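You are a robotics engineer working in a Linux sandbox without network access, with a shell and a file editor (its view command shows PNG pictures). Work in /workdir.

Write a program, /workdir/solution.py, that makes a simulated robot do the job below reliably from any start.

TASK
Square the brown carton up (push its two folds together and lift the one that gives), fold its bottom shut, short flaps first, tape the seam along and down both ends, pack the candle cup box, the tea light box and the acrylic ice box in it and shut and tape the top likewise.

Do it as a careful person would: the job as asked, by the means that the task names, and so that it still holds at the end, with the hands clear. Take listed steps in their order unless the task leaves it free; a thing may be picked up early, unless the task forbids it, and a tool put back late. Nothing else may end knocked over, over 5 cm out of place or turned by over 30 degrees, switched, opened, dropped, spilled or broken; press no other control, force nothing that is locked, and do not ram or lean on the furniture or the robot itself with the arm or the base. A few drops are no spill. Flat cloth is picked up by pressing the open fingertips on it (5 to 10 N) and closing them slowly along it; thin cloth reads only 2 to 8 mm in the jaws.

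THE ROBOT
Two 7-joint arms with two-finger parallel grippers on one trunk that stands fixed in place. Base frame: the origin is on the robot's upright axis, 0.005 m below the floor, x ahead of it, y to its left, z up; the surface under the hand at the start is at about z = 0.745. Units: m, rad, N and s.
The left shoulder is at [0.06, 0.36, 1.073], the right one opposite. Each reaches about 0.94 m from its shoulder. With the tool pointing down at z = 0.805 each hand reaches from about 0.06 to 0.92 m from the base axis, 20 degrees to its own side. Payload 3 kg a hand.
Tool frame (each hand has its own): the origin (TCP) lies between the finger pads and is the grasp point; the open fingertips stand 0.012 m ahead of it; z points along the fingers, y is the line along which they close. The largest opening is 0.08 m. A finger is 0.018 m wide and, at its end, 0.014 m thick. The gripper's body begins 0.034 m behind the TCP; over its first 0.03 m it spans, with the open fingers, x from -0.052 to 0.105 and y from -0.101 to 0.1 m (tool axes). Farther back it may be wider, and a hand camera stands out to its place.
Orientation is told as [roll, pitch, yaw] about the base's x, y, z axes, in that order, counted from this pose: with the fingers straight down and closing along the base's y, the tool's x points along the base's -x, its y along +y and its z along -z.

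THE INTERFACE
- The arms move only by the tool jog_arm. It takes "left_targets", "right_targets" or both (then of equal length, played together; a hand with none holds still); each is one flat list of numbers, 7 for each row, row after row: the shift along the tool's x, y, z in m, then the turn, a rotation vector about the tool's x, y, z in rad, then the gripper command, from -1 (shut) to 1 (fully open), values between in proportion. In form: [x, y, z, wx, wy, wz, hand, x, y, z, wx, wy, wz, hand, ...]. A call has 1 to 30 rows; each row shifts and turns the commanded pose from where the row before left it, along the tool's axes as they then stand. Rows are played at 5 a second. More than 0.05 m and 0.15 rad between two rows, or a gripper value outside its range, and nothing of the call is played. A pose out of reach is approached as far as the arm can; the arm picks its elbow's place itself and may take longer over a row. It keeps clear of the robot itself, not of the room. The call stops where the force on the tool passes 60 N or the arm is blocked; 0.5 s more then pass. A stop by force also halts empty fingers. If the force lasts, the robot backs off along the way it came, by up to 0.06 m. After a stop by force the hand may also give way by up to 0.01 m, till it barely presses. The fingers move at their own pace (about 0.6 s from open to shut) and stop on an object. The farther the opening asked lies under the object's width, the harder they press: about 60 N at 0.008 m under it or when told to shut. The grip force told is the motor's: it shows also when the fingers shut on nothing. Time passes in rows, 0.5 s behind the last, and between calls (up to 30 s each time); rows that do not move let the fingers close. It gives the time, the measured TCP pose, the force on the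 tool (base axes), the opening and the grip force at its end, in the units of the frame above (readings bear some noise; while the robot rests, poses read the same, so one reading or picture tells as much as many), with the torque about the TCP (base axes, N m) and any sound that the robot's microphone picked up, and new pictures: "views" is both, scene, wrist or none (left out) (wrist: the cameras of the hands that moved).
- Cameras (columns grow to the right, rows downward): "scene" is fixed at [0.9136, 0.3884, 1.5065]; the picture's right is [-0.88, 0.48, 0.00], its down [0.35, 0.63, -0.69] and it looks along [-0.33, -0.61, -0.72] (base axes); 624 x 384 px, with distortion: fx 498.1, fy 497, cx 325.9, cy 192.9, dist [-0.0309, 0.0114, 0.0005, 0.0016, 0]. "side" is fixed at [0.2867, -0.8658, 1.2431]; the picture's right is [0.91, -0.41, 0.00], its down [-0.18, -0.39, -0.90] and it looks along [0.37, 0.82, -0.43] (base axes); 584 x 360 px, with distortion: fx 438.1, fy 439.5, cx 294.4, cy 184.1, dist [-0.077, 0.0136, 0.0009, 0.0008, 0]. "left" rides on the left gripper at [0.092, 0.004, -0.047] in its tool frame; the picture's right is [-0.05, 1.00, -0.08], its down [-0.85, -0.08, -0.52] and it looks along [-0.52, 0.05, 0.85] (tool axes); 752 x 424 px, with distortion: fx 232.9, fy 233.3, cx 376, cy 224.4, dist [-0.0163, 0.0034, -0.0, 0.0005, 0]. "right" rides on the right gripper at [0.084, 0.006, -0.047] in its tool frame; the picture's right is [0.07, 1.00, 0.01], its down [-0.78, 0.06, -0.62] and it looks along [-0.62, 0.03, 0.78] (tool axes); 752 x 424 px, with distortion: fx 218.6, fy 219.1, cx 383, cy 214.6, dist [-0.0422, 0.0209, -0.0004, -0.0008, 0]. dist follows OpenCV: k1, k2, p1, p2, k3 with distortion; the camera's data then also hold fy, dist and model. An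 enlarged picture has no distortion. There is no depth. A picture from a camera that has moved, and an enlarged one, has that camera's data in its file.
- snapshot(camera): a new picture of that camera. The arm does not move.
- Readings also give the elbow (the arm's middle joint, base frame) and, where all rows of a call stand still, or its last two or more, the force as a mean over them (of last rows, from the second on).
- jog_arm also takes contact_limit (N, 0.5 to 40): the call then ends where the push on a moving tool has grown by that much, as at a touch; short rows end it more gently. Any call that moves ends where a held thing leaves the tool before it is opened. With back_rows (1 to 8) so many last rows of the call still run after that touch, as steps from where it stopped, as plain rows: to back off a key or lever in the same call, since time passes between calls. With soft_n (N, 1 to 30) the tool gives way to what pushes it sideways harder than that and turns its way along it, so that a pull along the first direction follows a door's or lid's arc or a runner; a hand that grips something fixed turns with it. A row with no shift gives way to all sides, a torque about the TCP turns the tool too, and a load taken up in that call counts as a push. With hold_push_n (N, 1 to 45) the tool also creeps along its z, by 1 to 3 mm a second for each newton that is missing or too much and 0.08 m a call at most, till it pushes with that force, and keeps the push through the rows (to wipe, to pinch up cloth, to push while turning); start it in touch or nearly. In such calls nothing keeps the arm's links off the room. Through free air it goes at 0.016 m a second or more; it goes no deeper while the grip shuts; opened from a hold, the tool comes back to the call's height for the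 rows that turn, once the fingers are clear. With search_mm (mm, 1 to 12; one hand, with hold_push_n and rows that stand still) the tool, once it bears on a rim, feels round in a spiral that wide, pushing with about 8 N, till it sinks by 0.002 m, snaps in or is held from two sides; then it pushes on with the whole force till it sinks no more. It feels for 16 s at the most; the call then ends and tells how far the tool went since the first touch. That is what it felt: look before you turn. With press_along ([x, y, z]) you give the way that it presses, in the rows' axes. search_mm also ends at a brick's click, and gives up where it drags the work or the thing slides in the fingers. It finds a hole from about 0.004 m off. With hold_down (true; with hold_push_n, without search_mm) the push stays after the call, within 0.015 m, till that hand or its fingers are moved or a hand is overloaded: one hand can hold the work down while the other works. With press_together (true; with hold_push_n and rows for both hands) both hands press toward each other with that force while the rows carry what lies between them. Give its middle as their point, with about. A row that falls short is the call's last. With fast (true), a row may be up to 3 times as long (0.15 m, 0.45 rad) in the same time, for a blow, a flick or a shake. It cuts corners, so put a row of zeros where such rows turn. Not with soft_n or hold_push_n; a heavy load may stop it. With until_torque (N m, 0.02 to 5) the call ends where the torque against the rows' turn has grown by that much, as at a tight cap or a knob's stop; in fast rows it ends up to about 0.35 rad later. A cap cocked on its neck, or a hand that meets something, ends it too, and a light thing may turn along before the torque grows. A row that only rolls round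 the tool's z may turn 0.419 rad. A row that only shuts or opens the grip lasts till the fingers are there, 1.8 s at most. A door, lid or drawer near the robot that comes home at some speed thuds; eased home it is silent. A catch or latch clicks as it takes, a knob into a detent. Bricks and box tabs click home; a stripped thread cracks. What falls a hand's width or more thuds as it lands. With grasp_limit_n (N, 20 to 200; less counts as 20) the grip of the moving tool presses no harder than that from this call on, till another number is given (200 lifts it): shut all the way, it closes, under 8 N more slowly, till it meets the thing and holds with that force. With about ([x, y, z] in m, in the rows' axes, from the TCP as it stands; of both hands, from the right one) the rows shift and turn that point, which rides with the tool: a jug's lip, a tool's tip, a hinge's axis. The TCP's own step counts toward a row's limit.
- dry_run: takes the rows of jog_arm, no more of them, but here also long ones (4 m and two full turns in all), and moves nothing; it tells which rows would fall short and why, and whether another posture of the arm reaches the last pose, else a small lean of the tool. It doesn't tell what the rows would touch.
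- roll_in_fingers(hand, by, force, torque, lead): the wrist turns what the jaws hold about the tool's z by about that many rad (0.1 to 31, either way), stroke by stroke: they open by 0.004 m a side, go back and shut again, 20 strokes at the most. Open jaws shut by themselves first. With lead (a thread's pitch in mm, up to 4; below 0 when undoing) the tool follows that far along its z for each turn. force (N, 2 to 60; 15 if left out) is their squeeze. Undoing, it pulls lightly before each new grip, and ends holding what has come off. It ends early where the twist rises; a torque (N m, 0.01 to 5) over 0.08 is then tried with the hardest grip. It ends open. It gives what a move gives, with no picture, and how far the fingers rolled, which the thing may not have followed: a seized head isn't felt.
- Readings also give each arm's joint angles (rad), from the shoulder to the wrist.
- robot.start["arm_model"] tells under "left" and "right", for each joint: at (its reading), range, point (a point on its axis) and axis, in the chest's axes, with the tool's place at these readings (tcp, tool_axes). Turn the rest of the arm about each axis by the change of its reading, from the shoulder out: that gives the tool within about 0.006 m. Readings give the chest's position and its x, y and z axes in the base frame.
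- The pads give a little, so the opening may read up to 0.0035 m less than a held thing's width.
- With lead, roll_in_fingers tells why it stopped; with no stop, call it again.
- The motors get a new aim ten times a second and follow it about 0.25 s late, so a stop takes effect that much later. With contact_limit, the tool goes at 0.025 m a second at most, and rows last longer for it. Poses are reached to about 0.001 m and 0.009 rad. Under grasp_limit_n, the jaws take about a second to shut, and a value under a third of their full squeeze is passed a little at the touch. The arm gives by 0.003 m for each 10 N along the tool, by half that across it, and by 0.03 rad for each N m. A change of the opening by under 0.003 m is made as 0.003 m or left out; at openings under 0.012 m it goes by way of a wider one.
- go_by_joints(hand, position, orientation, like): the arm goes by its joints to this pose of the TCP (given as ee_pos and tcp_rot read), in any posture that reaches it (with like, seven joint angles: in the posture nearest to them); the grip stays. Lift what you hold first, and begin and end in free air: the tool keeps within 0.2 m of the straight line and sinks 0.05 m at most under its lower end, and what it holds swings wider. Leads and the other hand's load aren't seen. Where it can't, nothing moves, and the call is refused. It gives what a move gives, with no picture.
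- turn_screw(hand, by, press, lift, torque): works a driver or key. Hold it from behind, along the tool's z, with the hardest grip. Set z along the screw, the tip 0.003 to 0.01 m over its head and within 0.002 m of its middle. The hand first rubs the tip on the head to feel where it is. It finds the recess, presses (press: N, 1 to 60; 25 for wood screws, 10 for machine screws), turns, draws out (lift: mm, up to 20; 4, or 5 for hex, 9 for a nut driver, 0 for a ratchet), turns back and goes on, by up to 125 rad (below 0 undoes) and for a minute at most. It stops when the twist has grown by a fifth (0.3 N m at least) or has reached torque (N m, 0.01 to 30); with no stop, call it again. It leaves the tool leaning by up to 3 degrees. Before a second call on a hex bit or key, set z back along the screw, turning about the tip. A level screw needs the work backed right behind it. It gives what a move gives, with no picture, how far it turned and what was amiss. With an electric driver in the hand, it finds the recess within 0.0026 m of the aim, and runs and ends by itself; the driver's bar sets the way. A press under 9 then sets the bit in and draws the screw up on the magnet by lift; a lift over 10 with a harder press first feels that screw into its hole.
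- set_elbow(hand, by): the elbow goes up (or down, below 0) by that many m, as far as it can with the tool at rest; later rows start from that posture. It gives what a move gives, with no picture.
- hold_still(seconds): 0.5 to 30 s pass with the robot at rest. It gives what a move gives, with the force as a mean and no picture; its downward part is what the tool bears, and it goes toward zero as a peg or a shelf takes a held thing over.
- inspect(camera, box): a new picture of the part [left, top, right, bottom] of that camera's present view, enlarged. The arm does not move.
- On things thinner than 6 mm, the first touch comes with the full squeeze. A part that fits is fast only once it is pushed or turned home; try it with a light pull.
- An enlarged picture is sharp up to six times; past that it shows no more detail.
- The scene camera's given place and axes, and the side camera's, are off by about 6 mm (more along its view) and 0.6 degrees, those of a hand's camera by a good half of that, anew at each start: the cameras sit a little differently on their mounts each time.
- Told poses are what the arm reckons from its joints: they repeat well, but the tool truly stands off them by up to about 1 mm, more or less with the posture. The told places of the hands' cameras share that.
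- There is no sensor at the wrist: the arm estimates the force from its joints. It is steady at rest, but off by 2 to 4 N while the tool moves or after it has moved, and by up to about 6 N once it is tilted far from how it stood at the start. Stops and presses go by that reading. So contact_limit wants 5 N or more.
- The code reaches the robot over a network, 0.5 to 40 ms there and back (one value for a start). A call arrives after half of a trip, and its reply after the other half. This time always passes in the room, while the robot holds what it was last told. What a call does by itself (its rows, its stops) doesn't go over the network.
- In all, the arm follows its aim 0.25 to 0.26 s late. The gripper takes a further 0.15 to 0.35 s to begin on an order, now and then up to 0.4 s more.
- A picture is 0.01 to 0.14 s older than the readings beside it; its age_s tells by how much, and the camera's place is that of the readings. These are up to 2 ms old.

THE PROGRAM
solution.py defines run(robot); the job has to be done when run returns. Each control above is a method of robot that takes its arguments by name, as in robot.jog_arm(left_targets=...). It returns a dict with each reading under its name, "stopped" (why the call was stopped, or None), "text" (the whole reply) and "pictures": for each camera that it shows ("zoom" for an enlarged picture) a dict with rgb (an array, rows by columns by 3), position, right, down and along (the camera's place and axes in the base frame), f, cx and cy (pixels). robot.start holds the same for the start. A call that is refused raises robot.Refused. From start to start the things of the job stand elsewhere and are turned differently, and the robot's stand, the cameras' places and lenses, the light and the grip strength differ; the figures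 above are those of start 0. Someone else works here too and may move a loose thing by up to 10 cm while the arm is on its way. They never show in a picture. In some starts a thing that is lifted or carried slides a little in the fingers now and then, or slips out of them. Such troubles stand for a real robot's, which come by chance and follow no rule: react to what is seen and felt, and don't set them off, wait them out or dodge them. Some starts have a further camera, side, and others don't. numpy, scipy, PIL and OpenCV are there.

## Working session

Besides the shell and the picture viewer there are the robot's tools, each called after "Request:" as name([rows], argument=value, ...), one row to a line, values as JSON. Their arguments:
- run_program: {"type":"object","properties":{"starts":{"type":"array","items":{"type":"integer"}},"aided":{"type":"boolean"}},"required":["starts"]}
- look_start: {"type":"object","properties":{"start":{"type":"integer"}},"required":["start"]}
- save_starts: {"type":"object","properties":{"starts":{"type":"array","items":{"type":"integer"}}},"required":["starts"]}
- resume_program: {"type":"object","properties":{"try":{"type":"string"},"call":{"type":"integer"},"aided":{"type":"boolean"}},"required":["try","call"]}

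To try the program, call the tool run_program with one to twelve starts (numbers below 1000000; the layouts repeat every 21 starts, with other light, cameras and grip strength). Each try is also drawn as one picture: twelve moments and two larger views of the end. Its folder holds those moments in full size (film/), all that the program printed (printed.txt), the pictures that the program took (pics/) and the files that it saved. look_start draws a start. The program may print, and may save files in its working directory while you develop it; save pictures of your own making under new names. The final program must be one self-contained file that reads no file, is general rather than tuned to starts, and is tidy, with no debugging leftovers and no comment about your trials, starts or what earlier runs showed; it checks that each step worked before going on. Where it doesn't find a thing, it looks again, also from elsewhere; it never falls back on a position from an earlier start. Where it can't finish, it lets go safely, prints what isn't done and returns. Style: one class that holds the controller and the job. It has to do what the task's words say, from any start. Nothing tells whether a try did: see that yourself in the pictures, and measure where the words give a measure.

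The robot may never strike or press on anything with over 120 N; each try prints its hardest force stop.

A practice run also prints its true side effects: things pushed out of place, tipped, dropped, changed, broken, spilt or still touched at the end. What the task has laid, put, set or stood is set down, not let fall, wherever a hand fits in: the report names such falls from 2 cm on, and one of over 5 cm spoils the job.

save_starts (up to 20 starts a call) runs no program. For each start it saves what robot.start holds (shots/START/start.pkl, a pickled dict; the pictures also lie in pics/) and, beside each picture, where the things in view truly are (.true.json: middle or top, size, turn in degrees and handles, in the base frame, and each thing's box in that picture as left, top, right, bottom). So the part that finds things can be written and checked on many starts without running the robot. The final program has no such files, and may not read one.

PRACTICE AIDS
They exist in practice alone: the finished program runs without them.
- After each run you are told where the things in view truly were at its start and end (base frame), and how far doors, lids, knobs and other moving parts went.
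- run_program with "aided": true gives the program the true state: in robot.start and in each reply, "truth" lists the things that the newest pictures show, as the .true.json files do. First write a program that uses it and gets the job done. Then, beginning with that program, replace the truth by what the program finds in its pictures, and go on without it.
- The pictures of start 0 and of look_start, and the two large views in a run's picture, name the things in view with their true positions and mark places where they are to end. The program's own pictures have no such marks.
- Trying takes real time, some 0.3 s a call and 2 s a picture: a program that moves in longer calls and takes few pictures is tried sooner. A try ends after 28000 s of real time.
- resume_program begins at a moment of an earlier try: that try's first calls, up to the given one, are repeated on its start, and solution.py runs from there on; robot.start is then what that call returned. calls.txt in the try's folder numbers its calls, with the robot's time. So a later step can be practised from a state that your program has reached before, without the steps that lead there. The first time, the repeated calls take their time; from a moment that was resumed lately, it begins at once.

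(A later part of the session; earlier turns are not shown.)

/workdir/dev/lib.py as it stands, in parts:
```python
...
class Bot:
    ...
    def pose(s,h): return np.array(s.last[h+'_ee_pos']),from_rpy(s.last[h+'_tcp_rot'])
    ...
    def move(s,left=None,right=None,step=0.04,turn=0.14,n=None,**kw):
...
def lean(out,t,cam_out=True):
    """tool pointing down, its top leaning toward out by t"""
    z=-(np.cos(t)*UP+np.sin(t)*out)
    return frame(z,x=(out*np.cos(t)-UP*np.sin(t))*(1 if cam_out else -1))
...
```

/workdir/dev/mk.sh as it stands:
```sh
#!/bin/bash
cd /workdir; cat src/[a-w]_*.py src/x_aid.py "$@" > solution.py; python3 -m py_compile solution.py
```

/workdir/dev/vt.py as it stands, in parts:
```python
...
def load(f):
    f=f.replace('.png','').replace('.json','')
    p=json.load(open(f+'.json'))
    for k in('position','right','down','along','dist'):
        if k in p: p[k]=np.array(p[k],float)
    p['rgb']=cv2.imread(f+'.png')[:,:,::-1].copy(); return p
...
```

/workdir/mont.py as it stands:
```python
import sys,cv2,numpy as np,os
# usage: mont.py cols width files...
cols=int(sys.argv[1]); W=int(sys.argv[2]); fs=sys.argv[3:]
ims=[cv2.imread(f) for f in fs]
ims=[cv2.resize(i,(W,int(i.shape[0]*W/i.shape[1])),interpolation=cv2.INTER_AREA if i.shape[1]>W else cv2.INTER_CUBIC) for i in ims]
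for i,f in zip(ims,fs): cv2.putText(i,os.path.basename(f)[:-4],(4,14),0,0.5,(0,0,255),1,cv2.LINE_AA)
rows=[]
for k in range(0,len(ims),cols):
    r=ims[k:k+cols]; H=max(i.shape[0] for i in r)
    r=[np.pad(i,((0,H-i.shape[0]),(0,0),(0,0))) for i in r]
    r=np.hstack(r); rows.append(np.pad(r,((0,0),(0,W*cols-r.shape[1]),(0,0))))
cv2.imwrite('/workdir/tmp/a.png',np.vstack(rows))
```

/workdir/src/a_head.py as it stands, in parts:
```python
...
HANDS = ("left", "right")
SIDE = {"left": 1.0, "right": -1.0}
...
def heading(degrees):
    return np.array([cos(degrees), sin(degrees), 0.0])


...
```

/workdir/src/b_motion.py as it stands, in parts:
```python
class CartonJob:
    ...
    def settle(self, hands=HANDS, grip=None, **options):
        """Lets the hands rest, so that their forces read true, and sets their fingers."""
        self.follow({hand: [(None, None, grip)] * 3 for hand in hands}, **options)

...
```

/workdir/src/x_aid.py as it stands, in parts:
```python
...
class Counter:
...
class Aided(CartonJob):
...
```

View /workdir/tmp/a.png

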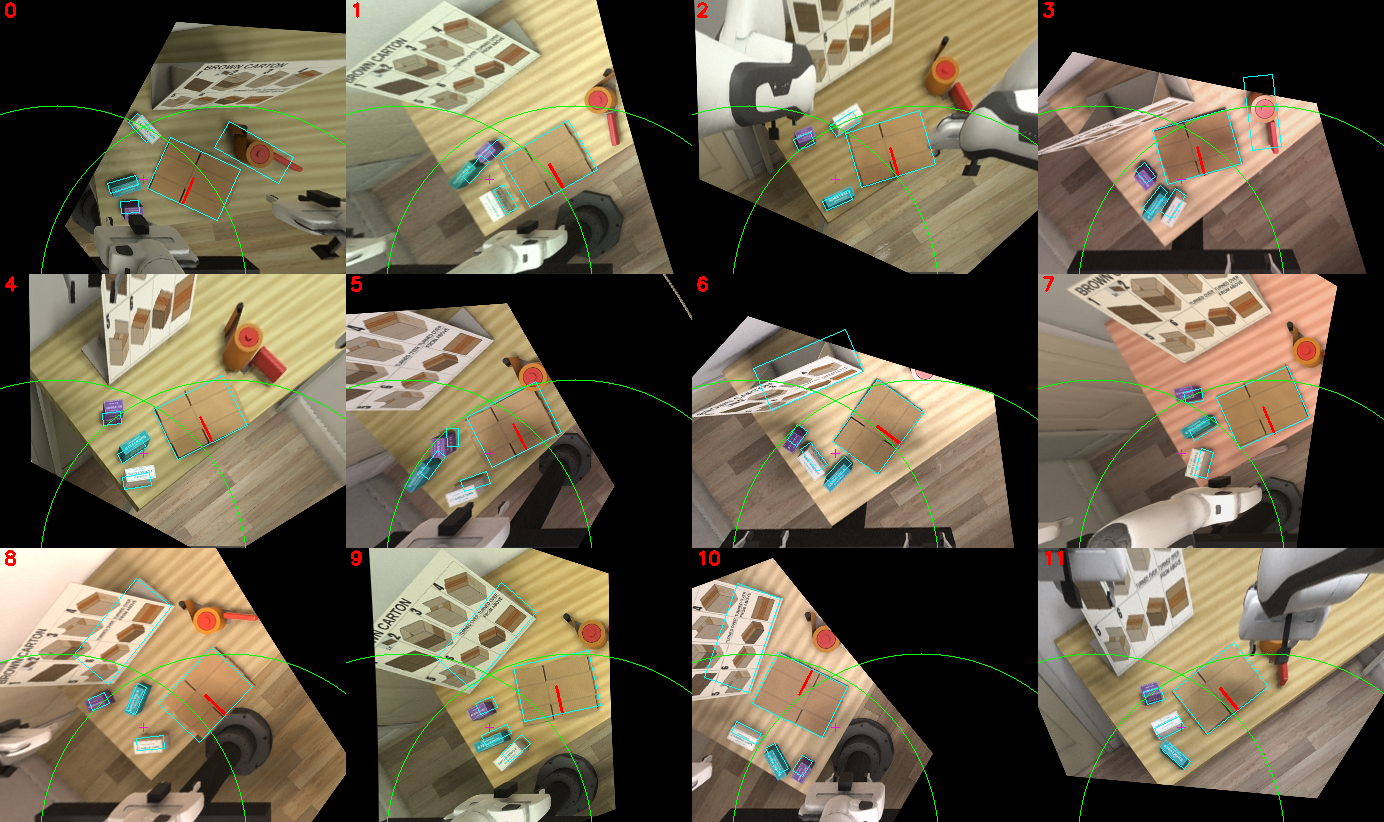

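```bash
cd /workdir; python3 dev/lay.py 12 21; python3 - <<'E'
import json,glob,numpy as np,pickle
for k in range(21):
    T={}
    for f in glob.glob('shots/%d/pics/*.true.json'%k):
        for t in json.load(open(f))['things']: T[t['name']]=t
    s=pickle.load(open('shots/%d/start.pkl'%k,'rb'))
    g=T.get('red tape gun'); l=T.get('leaflet')
    print(k,'side' if 'side' in s['pictures'] else '    ',np.round(s['pictures']['scene']['position'],2),'L',np.round(s['left_ee_pos'],2),'R',np.round(s['right_ee_pos'],2),'gun',g and (g['centre'][:2],g['yaw']),'stand',l and (l['centre'][:2],l['yaw']))
E
```

```text
0 side [0.91 0.39 1.51] L [0.56 0.18 1.01] R [ 0.6  -0.3   0.99] gun ([0.661, -0.464], 61.0) stand None
1 side [ 0.89 -1.03  1.76] L [0.48 0.05 1.03] R [ 0.48 -0.43  0.98] gun None stand None
2 side [0.09 0.12 1.58] L [0.58 0.2  1.  ] R [ 0.49 -0.3   1.  ] gun None stand None
3 side [ 1.21 -0.08  1.44] L [0.53 0.24 1.06] R [ 0.62 -0.2   1.03] gun ([0.831, -0.341], 7.0) stand None
4 side [-0.02  0.26  1.35] L [0.65 0.23 1.03] R [ 0.51 -0.34  1.05] gun None stand None
5 side [ 1.   -0.61  1.38] L [0.48 0.23 1.03] R [ 0.59 -0.22  0.99] gun None stand None
6 side [ 1.18 -0.22  1.5 ] L [0.56 0.11 1.02] R [ 0.51 -0.32  0.99] gun None stand ([0.9, 0.114], -67.0)
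7 side [ 0.67 -0.84  1.57] L [0.41 0.04 1.06] R [ 0.47 -0.41  0.98] gun None stand None
8 side [ 1.12 -0.9   1.72] L [0.68 0.15 0.98] R [ 0.56 -0.38  1.07] gun None stand ([0.952, 0.088], -39.0)
9 side [ 0.69 -0.69  1.54] L [0.64 0.14 1.03] R [ 0.43 -0.32  1.  ] gun None stand ([0.935, 0.012], -41.0)
10 side [ 1.   -0.22  1.61] L [0.58 0.38 0.99] R [ 0.54 -0.1   1.  ] gun None stand ([0.924, 0.389], -19.0)
11 side [ 0.07 -0.03  1.45] L [0.65 0.19 1.06] R [ 0.61 -0.27  0.98] gun None stand None
12 side [ 0.55 -0.86  1.38] L [0.48 0.06 1.03] R [ 0.39 -0.36  1.01] gun None stand None
13 side [0.36 1.11 1.97] L [0.66 0.23 1.01] R [ 0.5  -0.27  1.  ] gun ([0.541, -0.353], 57.0) stand None
14 side [ 0.22 -1.1   1.62] L [0.66 0.19 1.08] R [ 0.56 -0.25  1.07] gun ([0.474, -0.435], 13.0) stand ([0.835, -0.234], -74.0)
15 side [ 0.74 -0.84  1.46] L [0.41 0.05 1.05] R [ 0.41 -0.42  1.04] gun None stand None
16 side [ 0.15 -0.85  1.61] L [0.51 0.23 0.98] R [ 0.48 -0.25  1.07] gun ([0.688, -0.446], -41.0) stand None
17 side [ 0.2  -0.79  1.36] L [0.53 0.19 1.07] R [ 0.55 -0.28  1.02] gun ([0.491, -0.492], 54.0) stand ([0.832, -0.343], -99.0)
18 side [ 0.07 -0.63  1.41] L [0.52 0.14 1.02] R [ 0.65 -0.25  1.02] gun ([0.46, -0.459], 28.0) stand ([0.818, -0.153], -88.0)
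19 side [0.24 0.61 1.34] L [0.58 0.16 1.04] R [ 0.49 -0.29  1.02] gun ([0.479, -0.524], -55.0) stand ([0.794, -0.275], -107.0)
20 side [ 0.62 -0.81  1.52] L [0.63 0.02 1.03] R [ 0.47 -0.48  0.99] gun None stand ([1.021, -0.042], -51.0)
```

View /workdir/tmp/a.png

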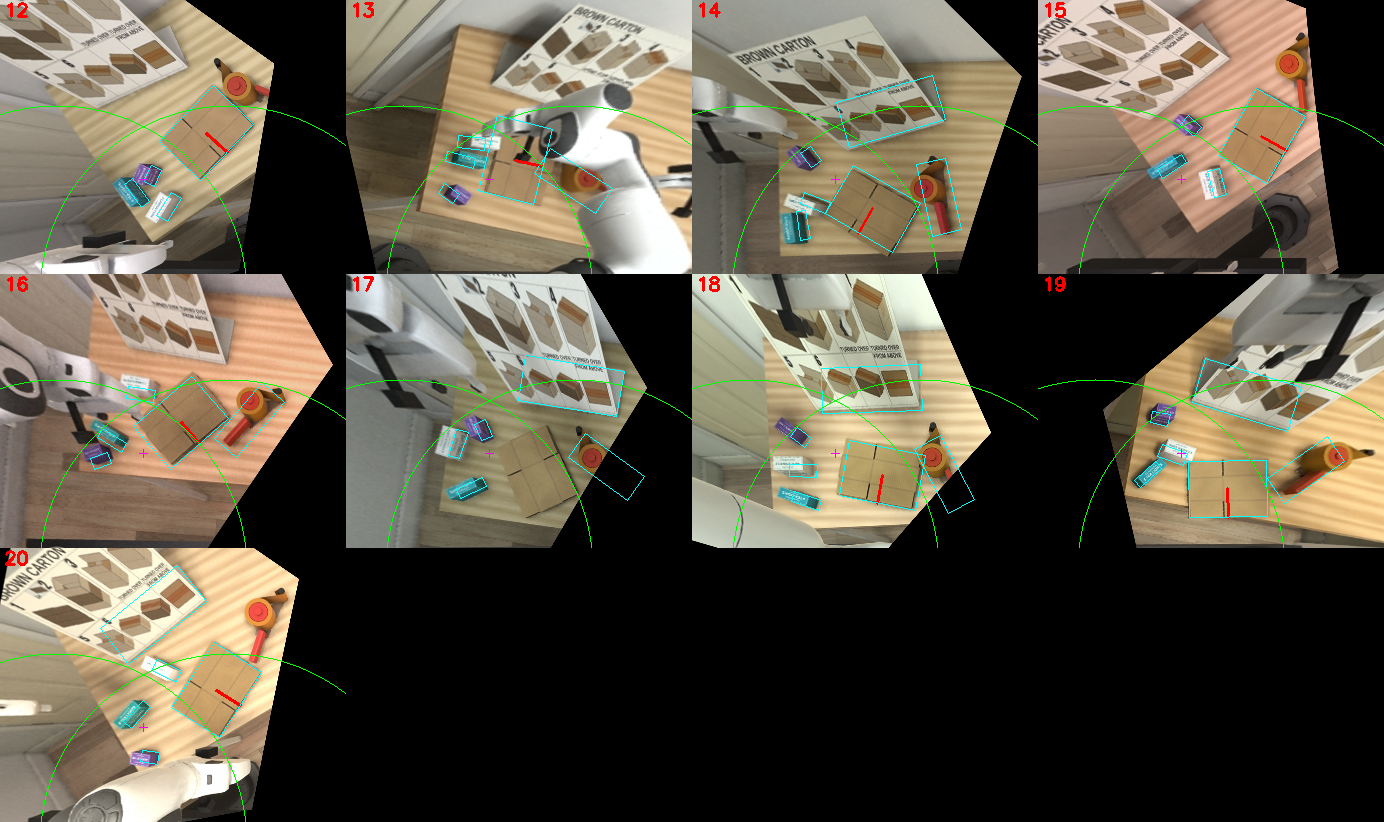

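```bash
cd /workdir; python3 mont.py 2 700 shots/8/pics/000_left.png shots/8/pics/000_right.png shots/8/pics/000_side.png shots/8/pics/000_scene.png; cat shots/8/pics/000_right.json; python3 - <<'E'
import json,glob
for f in glob.glob('shots/8/pics/*.true.json'):
    print(f,[t['name'][:22] for t in json.load(open(f))['things'] if 'flap' not in t['name']])
E
```

```text
{"position": [0.4722, -0.3751, 1.1167], "right": [-0.0084, 0.9985, 0.054], "down": [0.8635, -0.02, 0.5039], "along": [0.5043, 0.0509, -0.8621], "f": 239.9, "cx": 393.1, "cy": 224.7, "fy": 239.9, "dist": [-0.0238, 0.0108, -0.0002, 0.0022, 0], "model": "radial", "age_s": 0.038}shots/8/pics/000_side.true.json ['brown carton', 'candle cup box', 'brown carton inside', 'tea light box', 'acrylic ice box', 'leaflet', 'brown carton back wall', 'brown carton left wall', 'brown carton right wal']
shots/8/pics/000_scene.true.json ['brown carton', 'candle cup box', 'brown carton inside', 'tea light box', 'acrylic ice box', 'leaflet', 'brown carton back wall', 'brown carton left wall', 'brown carton right wal']
shots/8/pics/000_right.true.json ['brown carton', 'candle cup box', 'brown carton inside', 'tea light box', 'acrylic ice box', 'leaflet', 'brown carton back wall', 'brown carton left wall', 'brown carton right wal']
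shots/8/pics/000_left.true.json ['brown carton', 'candle cup box', 'brown carton inside', 'tea light box', 'acrylic ice box', 'leaflet', 'brown carton back wall', 'brown carton left wall', 'brown carton right wal']
```

View /workdir/tmp/a.png

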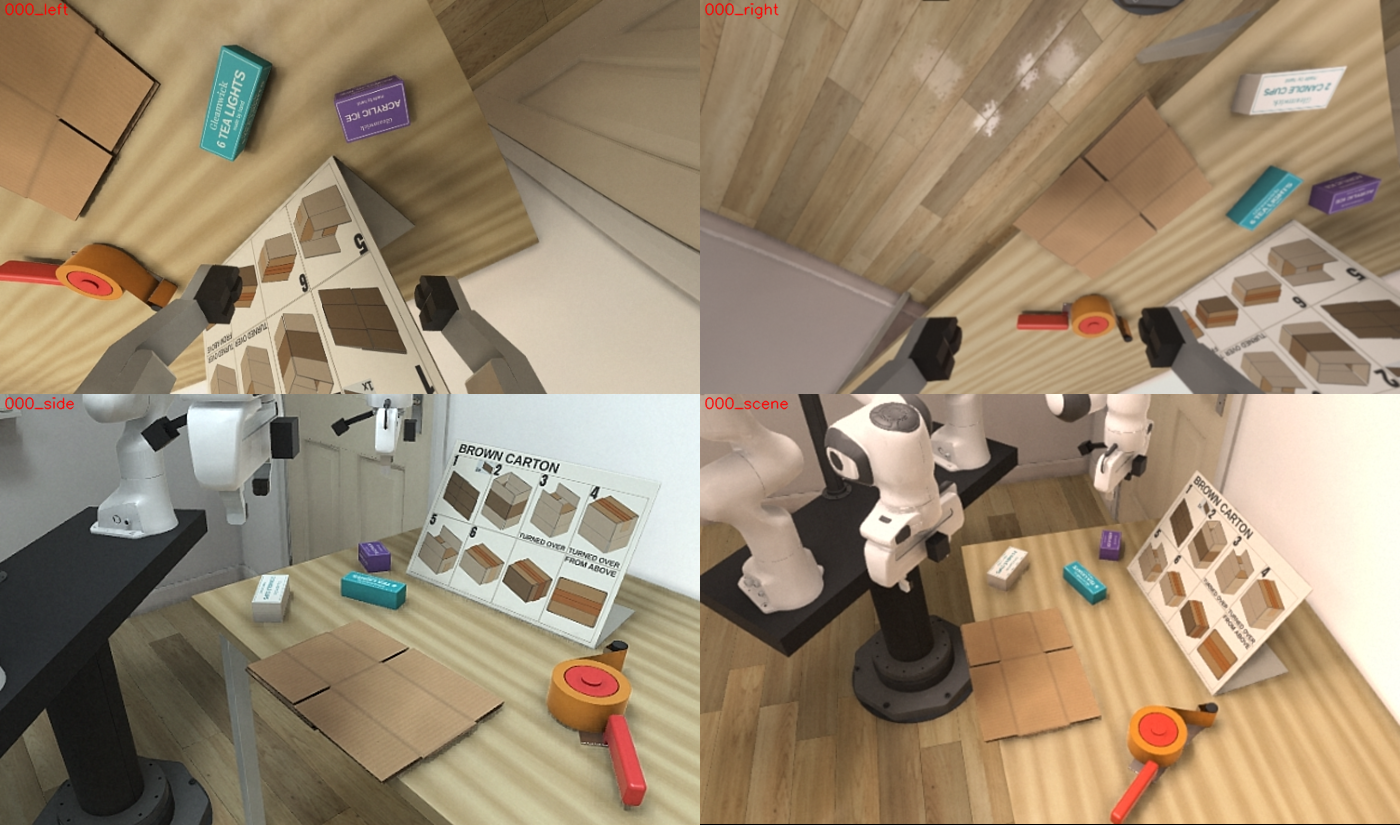

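```bash
cd /workdir && cat > dev/t3.py <<'E'

def run(robot):
    j=Aided(Counter(robot,0)); j.table=0.74; out=[]
    for x,y,z,yaw,tilt in ((0.48,0.2,1.16,0,-12),(0.72,0.25,1.1,0,0),(0.6,0.17,1.13,85,-8),(0.6,0.14,1.13,165,-15)):
        goals={}
        for h in HANDS:
            o=-heading(-yaw*SIDE[h]); goals[h]=(np.array([x,y*SIDE[h]-0.06,z]),lean(o,tilt))
        j.move(goals,speed=0.24); j.settle(views='wrist')
        for h in HANDS: out.append(dict(j.reading['pictures'][h],hand=h,pose=j.pose(h),poses={k:j.pose(k) for k in HANDS},truth=j.reading['truth']))
    pickle.dump(dict(views=out,truth=j.robot.truth,start=robot.start),open('survey.pkl','wb'))
E
dev/mk.sh dev/t3.py
```

```text
(no output)
```

Request:
run_program(starts=[0,1,2,3,4,5,6,7,8,9,10], aided=true)

```text
start 0: the program ran to its end; ended at 15 s after 8 calls; force stops 0; side effects: none; picture: runs/051_start0/film.png
truly, at the start (base frame, m): brown carton middle [0.578, -0.151, 0.747], turned -114.0 degrees; candle cup box middle [0.765, 0.006, 0.766], turned -137.0 degrees; brown carton inside top [0.537, -0.133, 0.816], turned -114.0 degrees; tea light box middle [0.529, 0.085, 0.764], turned 107.0 degrees; acrylic ice box middle [0.431, 0.057, 0.765], turned -87.0 degrees; brown carton back top flap middle [0.601, -0.309, 0.755], turned to 0.0 degrees (shut 90.0, open 0.0); brown carton right top flap middle [0.587, -0.333, 0.749], turned to -0.0 degrees (shut 90.0, open 0.0); brown carton back wall middle [0.523, -0.275, 0.755], turned to 178.0 degrees (shut 90.0, open 0.0); brown carton right wall middle [0.512, -0.3, 0.749], turned to 2.0 degrees (shut 90.0, open 0.0); red tape gun middle [0.661, -0.464, 0.774], turned 61.0 degrees; brown carton front top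 flap middle [0.655, -0.185, 0.747], turned to 0.0 degrees (shut 90.0, open 0.0); brown carton left top flap middle [0.663, -0.158, 0.753], turned to 0.0 degrees (shut 90.0, open 0.0); brown carton back bottom flap middle [0.445, -0.241, 0.755], turned to 0.0 degrees (shut 90.0, open 0.0); brown carton left wall middle [0.589, -0.126, 0.753], turned to 2.0 degrees (shut 90.0, open 0.0); brown carton right bottom flap middle [0.438, -0.267, 0.749], turned to -0.0 degrees (shut 90.0, open 0.0); brown carton front bottom flap middle [0.5, -0.117, 0.747], turned to 0.0 degrees (shut 90.0, open 0.0)
truly, at the end (base frame, m): brown carton middle [0.578, -0.151, 0.747], turned -114.0 degrees; candle cup box middle [0.765, 0.006, 0.766], turned -137.0 degrees; brown carton inside top [0.537, -0.133, 0.816], turned -114.0 degrees; tea light box middle [0.529, 0.085, 0.764], turned 107.0 degrees; acrylic ice box middle [0.431, 0.057, 0.765], turned -87.0 degrees; brown carton left wall middle [0.589, -0.126, 0.753], turned to 2.0 degrees (shut 90.0, open 0.0); brown carton left top flap middle [0.663, -0.158, 0.753], turned to 0.0 degrees (shut 90.0, open 0.0); brown carton front top flap middle [0.655, -0.185, 0.747], turned to 0.0 degrees (shut 90.0, open 0.0); brown carton back wall middle [0.523, -0.275, 0.755], turned to 178.0 degrees (shut 90.0, open 0.0); brown carton back top flap middle [0.601, -0.309, 0.755], turned to 0.0 degrees (shut 90.0, open 0.0); brown carton left bottom flap middle [0.514, -0.093, 0.753], turned to 0.0 degrees (shut 90.0, open 0.0); brown carton right wall middle [0.512, -0.3, 0.749], turned to 2.0 degrees (shut 90.0, open 0.0); brown carton right top flap middle [0.587, -0.333, 0.749], turned to -0.0 degrees (shut 90.0, open 0.0); brown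 carton front bottom flap middle [0.5, -0.117, 0.747], turned to 0.0 degrees (shut 90.0, open 0.0); brown carton back bottom flap middle [0.445, -0.241, 0.755], turned to 0.0 degrees (shut 90.0, open 0.0); brown carton right bottom flap middle [0.438, -0.267, 0.749], turned to -0.0 degrees (shut 90.0, open 0.0)
truly, parts that move: brown carton back top flap turns from 90 (shut) to 0 (open) degrees: 0 at the start, 0 to 0 on the way, 0 at the end; brown carton right top flap turns from 90 (shut) to 0 (open) degrees: -0 at the start, -0 to -0 on the way, -0 at the end; brown carton back wall turns from 90 (shut) to 0 (open) degrees: 178 at the start, 178 to 178 on the way, 178 at the end; brown carton right wall turns from 90 (shut) to 0 (open) degrees: 2 at the start, 2 to 2 on the way, 2 at the end; brown carton front top flap turns from 90 (shut) to 0 (open) degrees: 0 at the start, 0 to 0 on the way, 0 at the end; brown carton left top flap turns from 90 (shut) to 0 (open) degrees: 0 at the start, 0 to 0 on the way, 0 at the end; brown carton back bottom flap turns from 90 (shut) to 0 (open) degrees: 0 at the start, 0 to 0 on the way, 0 at the end; brown carton left wall turns from 90 (shut) to 0 (open) degrees: 2 at the start, 2 to 2 on the way, 2 at the end

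start 1: the program ran to its end; ended at 16 s after 8 calls; force stops 0; side effects: none; picture: runs/051_start1/film.png
truly, at the start (base frame, m): brown carton middle [0.579, -0.194, 0.749], turned -60.0 degrees; candle cup box middle [0.466, -0.067, 0.769], turned 30.0 degrees; brown carton inside top [0.54, -0.216, 0.819], turned -60.0 degrees; tea light box middle [0.59, 0.057, 0.767], turned 138.0 degrees; acrylic ice box middle [0.683, -0.035, 0.768], turned 132.0 degrees; brown carton back bottom flap middle [0.574, -0.353, 0.758], turned to 0.0 degrees (shut 90.0, open 0.0); brown carton right bottom flap middle [0.591, -0.375, 0.752], turned to -0.0 degrees (shut 90.0, open 0.0); brown carton front bottom flap middle [0.505, -0.237, 0.749], turned to 0.0 degrees (shut 90.0, open 0.0); brown carton back wall middle [0.647, -0.31, 0.758], turned to 178.0 degrees (shut 90.0, open 0.0); brown carton right wall middle [0.661, -0.334, 0.752], turned to 2.0 degrees (shut 90.0, open 0.0); brown carton left bottom flap middle [0.495, -0.211, 0.756], turned to 0.0 degrees (shut 90.0, open 0.0); brown carton left wall middle [0.565, -0.17, 0.756], turned to 2.0 degrees (shut 90.0, open 0.0); brown carton left top flap middle [0.635, -0.129, 0.756], turned to 0.0 degrees (shut 90.0, open 0.0); brown carton back top flap middle [0.72, -0.267, 0.758], turned to 0.0 degrees (shut 90.0, open 0.0); brown carton right top flap middle [0.731, -0.293, 0.752], turned to -0.0 degrees (shut 90.0, open 0.0); brown carton front top flap middle [0.652, -0.151, 0.749], turned to 0.0 degrees (shut 90.0, open 0.0)
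truly, at the end (base frame, m): brown carton middle [0.579, -0.194, 0.749], turned -60.0 degrees; candle cup box middle [0.466, -0.067, 0.769], turned 30.0 degrees; brown carton inside top [0.54, -0.216, 0.819], turned -60.0 degrees; tea light box middle [0.59, 0.057, 0.767], turned 138.0 degrees; acrylic ice box middle [0.683, -0.035, 0.768], turned 132.0 degrees; brown carton left wall middle [0.565, -0.17, 0.756], turned to 2.0 degrees (shut 90.0, open 0.0); brown carton left top flap middle [0.635, -0.129, 0.756], turned to 0.0 degrees (shut 90.0, open 0.0); brown carton front top flap middle [0.652, -0.151, 0.749], turned to 0.0 degrees (shut 90.0, open 0.0); brown carton left bottom flap middle [0.495, -0.211, 0.756], turned to 0.0 degrees (shut 90.0, open 0.0); brown carton back wall middle [0.647, -0.31, 0.758], turned to 178.0 degrees (shut 90.0, open 0.0); brown carton front bottom flap middle [0.505, -0.237, 0.749], turned to 0.0 degrees (shut 90.0, open 0.0); brown carton back top flap middle [0.72, -0.267, 0.758], turned to 0.0 degrees (shut 90.0, open 0.0); brown carton back bottom flap middle [0.574, -0.353, 0.758], turned to 0.0 degrees (shut 90.0, open 0.0); brown carton right wall middle [0.661, -0.334, 0.752], turned to 2.0 degrees (shut 90.0, open 0.0); brown carton right top flap middle [0.731, -0.293, 0.752], turned to -0.0 degrees (shut 90.0, open 0.0); brown carton right bottom flap middle [0.591, -0.375, 0.752], turned to -0.0 degrees (shut 90.0, open 0.0)
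truly, parts that move: brown carton back bottom flap turns from 90 (shut) to 0 (open) degrees: 0 at the start, 0 to 0 on the way, 0 at the end; brown carton right bottom flap turns from 90 (shut) to 0 (open) degrees: -0 at the start, -0 to -0 on the way, -0 at the end; brown carton front bottom flap turns from 90 (shut) to 0 (open) degrees: 0 at the start, 0 to 0 on the way, 0 at the end; brown carton back wall turns from 90 (shut) to 0 (open) degrees: 178 at the start, 178 to 178 on the way, 178 at the end; brown carton right wall turns from 90 (shut) to 0 (open) degrees: 2 at the start, 2 to 2 on the way, 2 at the end; brown carton left bottom flap turns from 90 (shut) to 0 (open) degrees: 0 at the start, 0 to 0 on the way, 0 at the end; brown carton left wall turns from 90 (shut) to 0 (open) degrees: 2 at the start, 2 to 2 on the way, 2 at the end; brown carton left top flap turns from 90 (shut) to 0 (open) degrees: 0 at the start, 0 to 0 on the way, 0 at the end

start 2: the program ran to its end; ended at 14 s after 8 calls; force stops 0; side effects: none; picture: runs/051_start2/film.png
truly, at the start (base frame, m): brown carton middle [0.657, -0.168, 0.742], turned -73.0 degrees; candle cup box middle [0.78, -0.039, 0.761], turned 122.0 degrees; brown carton inside top [0.614, -0.181, 0.811], turned -73.0 degrees; tea light box middle [0.46, -0.009, 0.759], turned 114.0 degrees; acrylic ice box middle [0.708, 0.13, 0.76], turned 111.0 degrees; brown carton back bottom flap middle [0.614, -0.322, 0.75], turned to 0.0 degrees (shut 90.0, open 0.0); brown carton front bottom flap middle [0.575, -0.193, 0.742], turned to 0.0 degrees (shut 90.0, open 0.0); brown carton right bottom flap middle [0.626, -0.347, 0.744], turned to -0.0 degrees (shut 90.0, open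 0.0); brown carton left bottom flap middle [0.571, -0.165, 0.748], turned to 0.0 degrees (shut 90.0, open 0.0); brown carton back wall middle [0.696, -0.298, 0.75], turned to 178.0 degrees (shut 90.0, open 0.0); brown carton right wall middle [0.704, -0.324, 0.744], turned to 2.0 degrees (shut 90.0, open 0.0); brown carton left wall middle [0.649, -0.142, 0.748], turned to 2.0 degrees (shut 90.0, open 0.0); brown carton back top flap middle [0.777, -0.273, 0.75], turned to 0.0 degrees (shut 90.0, open 0.0); brown carton right top flap middle [0.781, -0.301, 0.744], turned to -0.0 degrees (shut 90.0, open 0.0); brown carton left top flap middle [0.727, -0.119, 0.748], turned to 0.0 degrees (shut 90.0, open 0.0); brown carton front top flap middle [0.738, -0.144, 0.742], turned to 0.0 degrees (shut 90.0, open 0.0)
truly, at the end (base frame, m): brown carton middle [0.657, -0.168, 0.742], turned -73.0 degrees; candle cup box middle [0.78, -0.039, 0.761], turned 122.0 degrees; brown carton inside top [0.614, -0.181, 0.811], turned -73.0 degrees; tea light box middle [0.46, -0.009, 0.759], turned 114.0 degrees; acrylic ice box middle [0.708, 0.13, 0.76], turned 111.0 degrees; brown carton left bottom flap middle [0.571, -0.165, 0.748], turned to 0.0 degrees (shut 90.0, open 0.0); brown carton front bottom flap middle [0.575, -0.193, 0.742], turned to 0.0 degrees (shut 90.0, open 0.0); brown carton left wall middle [0.649, -0.142, 0.748], turned to 2.0 degrees (shut 90.0, open 0.0); brown carton back bottom flap middle [0.614, -0.322, 0.75], turned to 0.0 degrees (shut 90.0, open 0.0); brown carton back wall middle [0.696, -0.298, 0.75], turned to 178.0 degrees (shut 90.0, open 0.0); brown carton left top flap middle [0.727, -0.119, 0.748], turned to 0.0 degrees (shut 90.0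, open 0.0); brown carton right bottom flap middle [0.626, -0.347, 0.744], turned to -0.0 degrees (shut 90.0, open 0.0); brown carton front top flap middle [0.738, -0.144, 0.742], turned to 0.0 degrees (shut 90.0, open 0.0); brown carton right wall middle [0.704, -0.324, 0.744], turned to 2.0 degrees (shut 90.0, open 0.0); brown carton back top flap middle [0.777, -0.273, 0.75], turned to 0.0 degrees (shut 90.0, open 0.0); brown carton right top flap middle [0.781, -0.301, 0.744], turned to -0.0 degrees (shut 90.0, open 0.0)
truly, parts that move: brown carton back bottom flap turns from 90 (shut) to 0 (open) degrees: 0 at the start, 0 to 0 on the way, 0 at the end; brown carton front bottom flap turns from 90 (shut) to 0 (open) degrees: 0 at the start, 0 to 0 on the way, 0 at the end; brown carton right bottom flap turns from 90 (shut) to 0 (open) degrees: -0 at the start, -0 to -0 on the way, -0 at the end; brown carton left bottom flap turns from 90 (shut) to 0 (open) degrees: 0 at the start, 0 to 0 on the way, 0 at the end; brown carton back wall turns from 90 (shut) to 0 (open) degrees: 178 at the start, 178 to 178 on the way, 178 at the end; brown carton right wall turns from 90 (shut) to 0 (open) degrees: 2 at the start, 2 to 2 on the way, 2 at the end; brown carton left wall turns from 90 (shut) to 0 (open) degrees: 2 at the start, 2 to 2 on the way, 2 at the end; brown carton back top flap turns from 90 (shut) to 0 (open) degrees: 0 at the start, 0 to 0 on the way, 0 at the end

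start 3: the program ran to its end; ended at 15 s after 8 calls; force stops 0; side effects: none; picture: runs/051_start3/film.png
truly, at the start (base frame, m): brown carton middle [0.666, -0.001, 0.737], turned -74.0 degrees; candle cup box middle [0.448, 0.035, 0.756], turned -32.0 degrees; brown carton inside top [0.623, -0.014, 0.806], turned -74.0 degrees; tea light box middle [0.461, 0.11, 0.754], turned -38.0 degrees; acrylic ice box middle [0.575, 0.15, 0.755], turned -140.0 degrees; brown carton back bottom flap middle [0.622, -0.155, 0.746], turned to 0.0 degrees (shut 90.0, open 0.0); brown carton right bottom flap middle [0.634, -0.18, 0.739], turned to -0.0 degrees (shut 90.0, open 0.0); brown carton back wall middle [0.704, -0.131, 0.746], turned to 178.0 degrees (shut 90.0, open 0.0); brown carton right wall middle [0.712, -0.157, 0.739], turned to 2.0 degrees (shut 90.0, open 0.0); brown carton front bottom flap middle [0.584, -0.025, 0.737], turned to 0.0 degrees (shut 90.0, open 0.0); brown carton back top flap middle [0.785, -0.106, 0.746], turned to 0.0 degrees (shut 90.0, open 0.0); brown carton right top flap middle [0.79, -0.134, 0.739], turned to -0.0 degrees (shut 90.0, open 0.0); brown carton left bottom flap middle [0.58, 0.002, 0.743], turned to 0.0 degrees (shut 90.0, open 0.0); brown carton left wall middle [0.658, 0.025, 0.743], turned to 2.0 degrees (shut 90.0, open 0.0); red tape gun middle [0.831, -0.341, 0.764], turned 7.0 degrees; brown carton front top flap middle [0.747, 0.023, 0.737], turned to 0.0 degrees (shut 90.0, open 0.0)
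truly, at the end (base frame, m): candle cup box middle [0.448, 0.035, 0.756], turned -32.0 degrees; brown carton inside top [0.623, -0.014, 0.806], turned -74.0 degrees; tea light box middle [0.461, 0.11, 0.754], turned -38.0 degrees; acrylic ice box middle [0.575, 0.15, 0.755], turned -140.0 degrees; brown carton back bottom flap middle [0.622, -0.155, 0.746], turned to 0.0 degrees (shut 90.0, open 0.0); brown carton right bottom flap middle [0.634, -0.18, 0.739], turned to -0.0 degrees (shut 90.0, open 0.0); brown carton left wall middle [0.658, 0.025, 0.743], turned to 2.0 degrees (shut 90.0, open 0.0); brown carton left bottom flap middle [0.58, 0.002, 0.743], turned to 0.0 degrees (shut 90.0, open 0.0); brown carton back wall middle [0.704, -0.131, 0.746], turned to 178.0 degrees (shut 90.0, open 0.0); brown carton front bottom flap middle [0.584, -0.025, 0.737], turned to 0.0 degrees (shut 90.0, open 0.0); brown carton right wall middle [0.712, -0.157, 0.739], turned to 2.0 degrees (shut 90.0, open 0.0); brown carton left top flap middle [0.736, 0.048, 0.743], turned to 0.0 degrees (shut 90.0, open 0.0); brown carton front top flap middle [0.747, 0.023, 0.737], turned to 0.0 degrees (shut 90.0, open 0.0); leaflet middle [0.879, 0.177, 0.868], turned -68.0 degrees; brown carton back top flap middle [0.785, -0.106, 0.746], turned to 0.0 degrees (shut 90.0, open 0.0); brown carton right top flap middle [0.79, -0.134, 0.739], turned to -0.0 degrees (shut 90.0, open 0.0)
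truly, parts that move: brown carton back bottom flap turns from 90 (shut) to 0 (open) degrees: 0 at the start, 0 to 0 on the way, 0 at the end; brown carton right bottom flap turns from 90 (shut) to 0 (open) degrees: -0 at the start, -0 to -0 on the way, -0 at the end; brown carton back wall turns from 90 (shut) to 0 (open) degrees: 178 at the start, 178 to 178 on the way, 178 at the end; brown carton right wall turns from 90 (shut) to 0 (open) degrees: 2 at the start, 2 to 2 on the way, 2 at the end; brown carton front bottom flap turns from 90 (shut) to 0 (open) degrees: 0 at the start, 0 to 0 on the way, 0 at the end; brown carton back top flap turns from 90 (shut) to 0 (open) degrees: 0 at the start, 0 to 0 on the way, 0 at the end; brown carton right top flap turns from 90 (shut) to 0 (open) degrees: -0 at the start, -0 to -0 on the way, -0 at the end; brown carton left bottom flap turns from 90 (shut) to 0 (open) degrees: 0 at the start, 0 to 0 on the way, 0 at the end

start 4: the program ran to its end; ended at 15 s after 8 calls; force stops 0; side effects: none; picture: runs/051_start4/film.png
truly, at the start (base frame, m): brown carton middle [0.67, -0.178, 0.747], turned -64.0 degrees; candle cup box middle [0.432, 0.028, 0.766], turned 99.0 degrees; brown carton inside top [0.63, -0.197, 0.816], turned -64.0 degrees; tea light box middle [0.557, 0.047, 0.764], turned -57.0 degrees; acrylic ice box middle [0.694, 0.132, 0.765], turned -83.0 degrees; brown carton back bottom flap middle [0.653, -0.336, 0.755], turned to 0.0 degrees (shut 90.0, open 0.0); brown carton front bottom flap middle [0.594, -0.215, 0.747], turned to 0.0 degrees (shut 90.0, open 0.0); brown carton right bottom flap middle [0.669, -0.359, 0.749], turned to -0.0 degrees (shut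 90.0, open 0.0); brown carton left bottom flap middle [0.585, -0.189, 0.753], turned to 0.0 degrees (shut 90.0, open 0.0); brown carton back wall middle [0.73, -0.299, 0.755], turned to 178.0 degrees (shut 90.0, open 0.0); brown carton right wall middle [0.742, -0.324, 0.749], turned to 2.0 degrees (shut 90.0, open 0.0); brown carton left wall middle [0.658, -0.153, 0.753], turned to 2.0 degrees (shut 90.0, open 0.0); brown carton back top flap middle [0.806, -0.261, 0.755], turned to 0.0 degrees (shut 90.0, open 0.0); brown carton right top flap middle [0.815, -0.288, 0.749], turned to -0.0 degrees (shut 90.0, open 0.0); brown carton left top flap middle [0.731, -0.117, 0.753], turned to 0.0 degrees (shut 90.0, open 0.0); brown carton front top flap middle [0.747, -0.14, 0.747], turned to 0.0 degrees (shut 90.0, open 0.0)
truly, at the end (base frame, m): brown carton middle [0.67, -0.178, 0.747], turned -64.0 degrees; candle cup box middle [0.432, 0.028, 0.766], turned 99.0 degrees; brown carton inside top [0.63, -0.197, 0.816], turned -64.0 degrees; tea light box middle [0.557, 0.047, 0.764], turned -57.0 degrees; acrylic ice box middle [0.694, 0.132, 0.765], turned -83.0 degrees; brown carton left bottom flap middle [0.585, -0.189, 0.753], turned to 0.0 degrees (shut 90.0, open 0.0); brown carton front bottom flap middle [0.594, -0.215, 0.747], turned to 0.0 degrees (shut 90.0, open 0.0); brown carton left wall middle [0.658, -0.153, 0.753], turned to 2.0 degrees (shut 90.0, open 0.0); brown carton back bottom flap middle [0.653, -0.336, 0.755], turned to 0.0 degrees (shut 90.0, open 0.0); brown carton left top flap middle [0.731, -0.117, 0.753], turned to 0.0 degrees (shut 90.0, open 0.0); brown carton back wall middle [0.73, -0.299, 0.755], turned to 178.0 degrees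 (shut 90.0, open 0.0); brown carton front top flap middle [0.747, -0.14, 0.747], turned to 0.0 degrees (shut 90.0, open 0.0); brown carton right bottom flap middle [0.669, -0.359, 0.749], turned to -0.0 degrees (shut 90.0, open 0.0); brown carton right wall middle [0.742, -0.324, 0.749], turned to 2.0 degrees (shut 90.0, open 0.0); brown carton back top flap middle [0.806, -0.261, 0.755], turned to 0.0 degrees (shut 90.0, open 0.0); brown carton right top flap middle [0.815, -0.288, 0.749], turned to -0.0 degrees (shut 90.0, open 0.0)
truly, parts that move: brown carton back bottom flap turns from 90 (shut) to 0 (open) degrees: 0 at the start, 0 to 0 on the way, 0 at the end; brown carton front bottom flap turns from 90 (shut) to 0 (open) degrees: 0 at the start, 0 to 0 on the way, 0 at the end; brown carton right bottom flap turns from 90 (shut) to 0 (open) degrees: -0 at the start, -0 to -0 on the way, -0 at the end; brown carton left bottom flap turns from 90 (shut) to 0 (open) degrees: 0 at the start, 0 to 0 on the way, 0 at the end; brown carton back wall turns from 90 (shut) to 0 (open) degrees: 178 at the start, 178 to 178 on the way, 178 at the end; brown carton right wall turns from 90 (shut) to 0 (open) degrees: 2 at the start, 2 to 2 on the way, 2 at the end; brown carton left wall turns from 90 (shut) to 0 (open) degrees: 2 at the start, 2 to 2 on the way, 2 at the end; brown carton back top flap turns from 90 (shut) to 0 (open) degrees: 0 at the start, 0 to 0 on the way, 0 at the end

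start 5: the program ran to its end; ended at 15 s after 8 calls; force stops 0; side effects: none; picture: runs/051_start5/film.png
truly, at the start (base frame, m): brown carton middle [0.639, -0.043, 0.751], turned -63.0 degrees; candle cup box middle [0.43, 0.059, 0.77], turned -71.0 degrees; brown carton inside top [0.599, -0.064, 0.82], turned -63.0 degrees; tea light box middle [0.501, 0.238, 0.768], turned 143.0 degrees; acrylic ice box middle [0.615, 0.154, 0.769], turned 2.0 degrees; brown carton back bottom flap middle [0.625, -0.202, 0.76], turned to 0.0 degrees (shut 90.0, open 0.0); brown carton right bottom flap middle [0.641, -0.225, 0.754], turned to -0.0 degrees (shut 90.0, open 0.0); brown carton back wall middle [0.701, -0.163, 0.76], turned to 178.0 degrees (shut 90.0, open 0.0); brown carton right wall middle [0.714, -0.188, 0.754], turned to 2.0 degrees (shut 90.0, open 0.0); brown carton front bottom flap middle [0.563, -0.082, 0.751], turned to 0.0 degrees (shut 90.0, open 0.0); brown carton left bottom flap middle [0.554, -0.056, 0.758], turned to 0.0 degrees (shut 90.0, open 0.0); brown carton left wall middle [0.626, -0.019, 0.758], turned to 2.0 degrees (shut 90.0, open 0.0); brown carton back top flap middle [0.776, -0.124, 0.76], turned to 0.0 degrees (shut 90.0, open 0.0); brown carton right top flap middle [0.786, -0.15, 0.754], turned to -0.0 degrees (shut 90.0, open 0.0); brown carton front top flap middle [0.714, -0.004, 0.751], turned to 0.0 degrees (shut 90.0, open 0.0); brown carton left top flap middle [0.698, 0.019, 0.758], turned to 0.0 degrees (shut 90.0, open 0.0)
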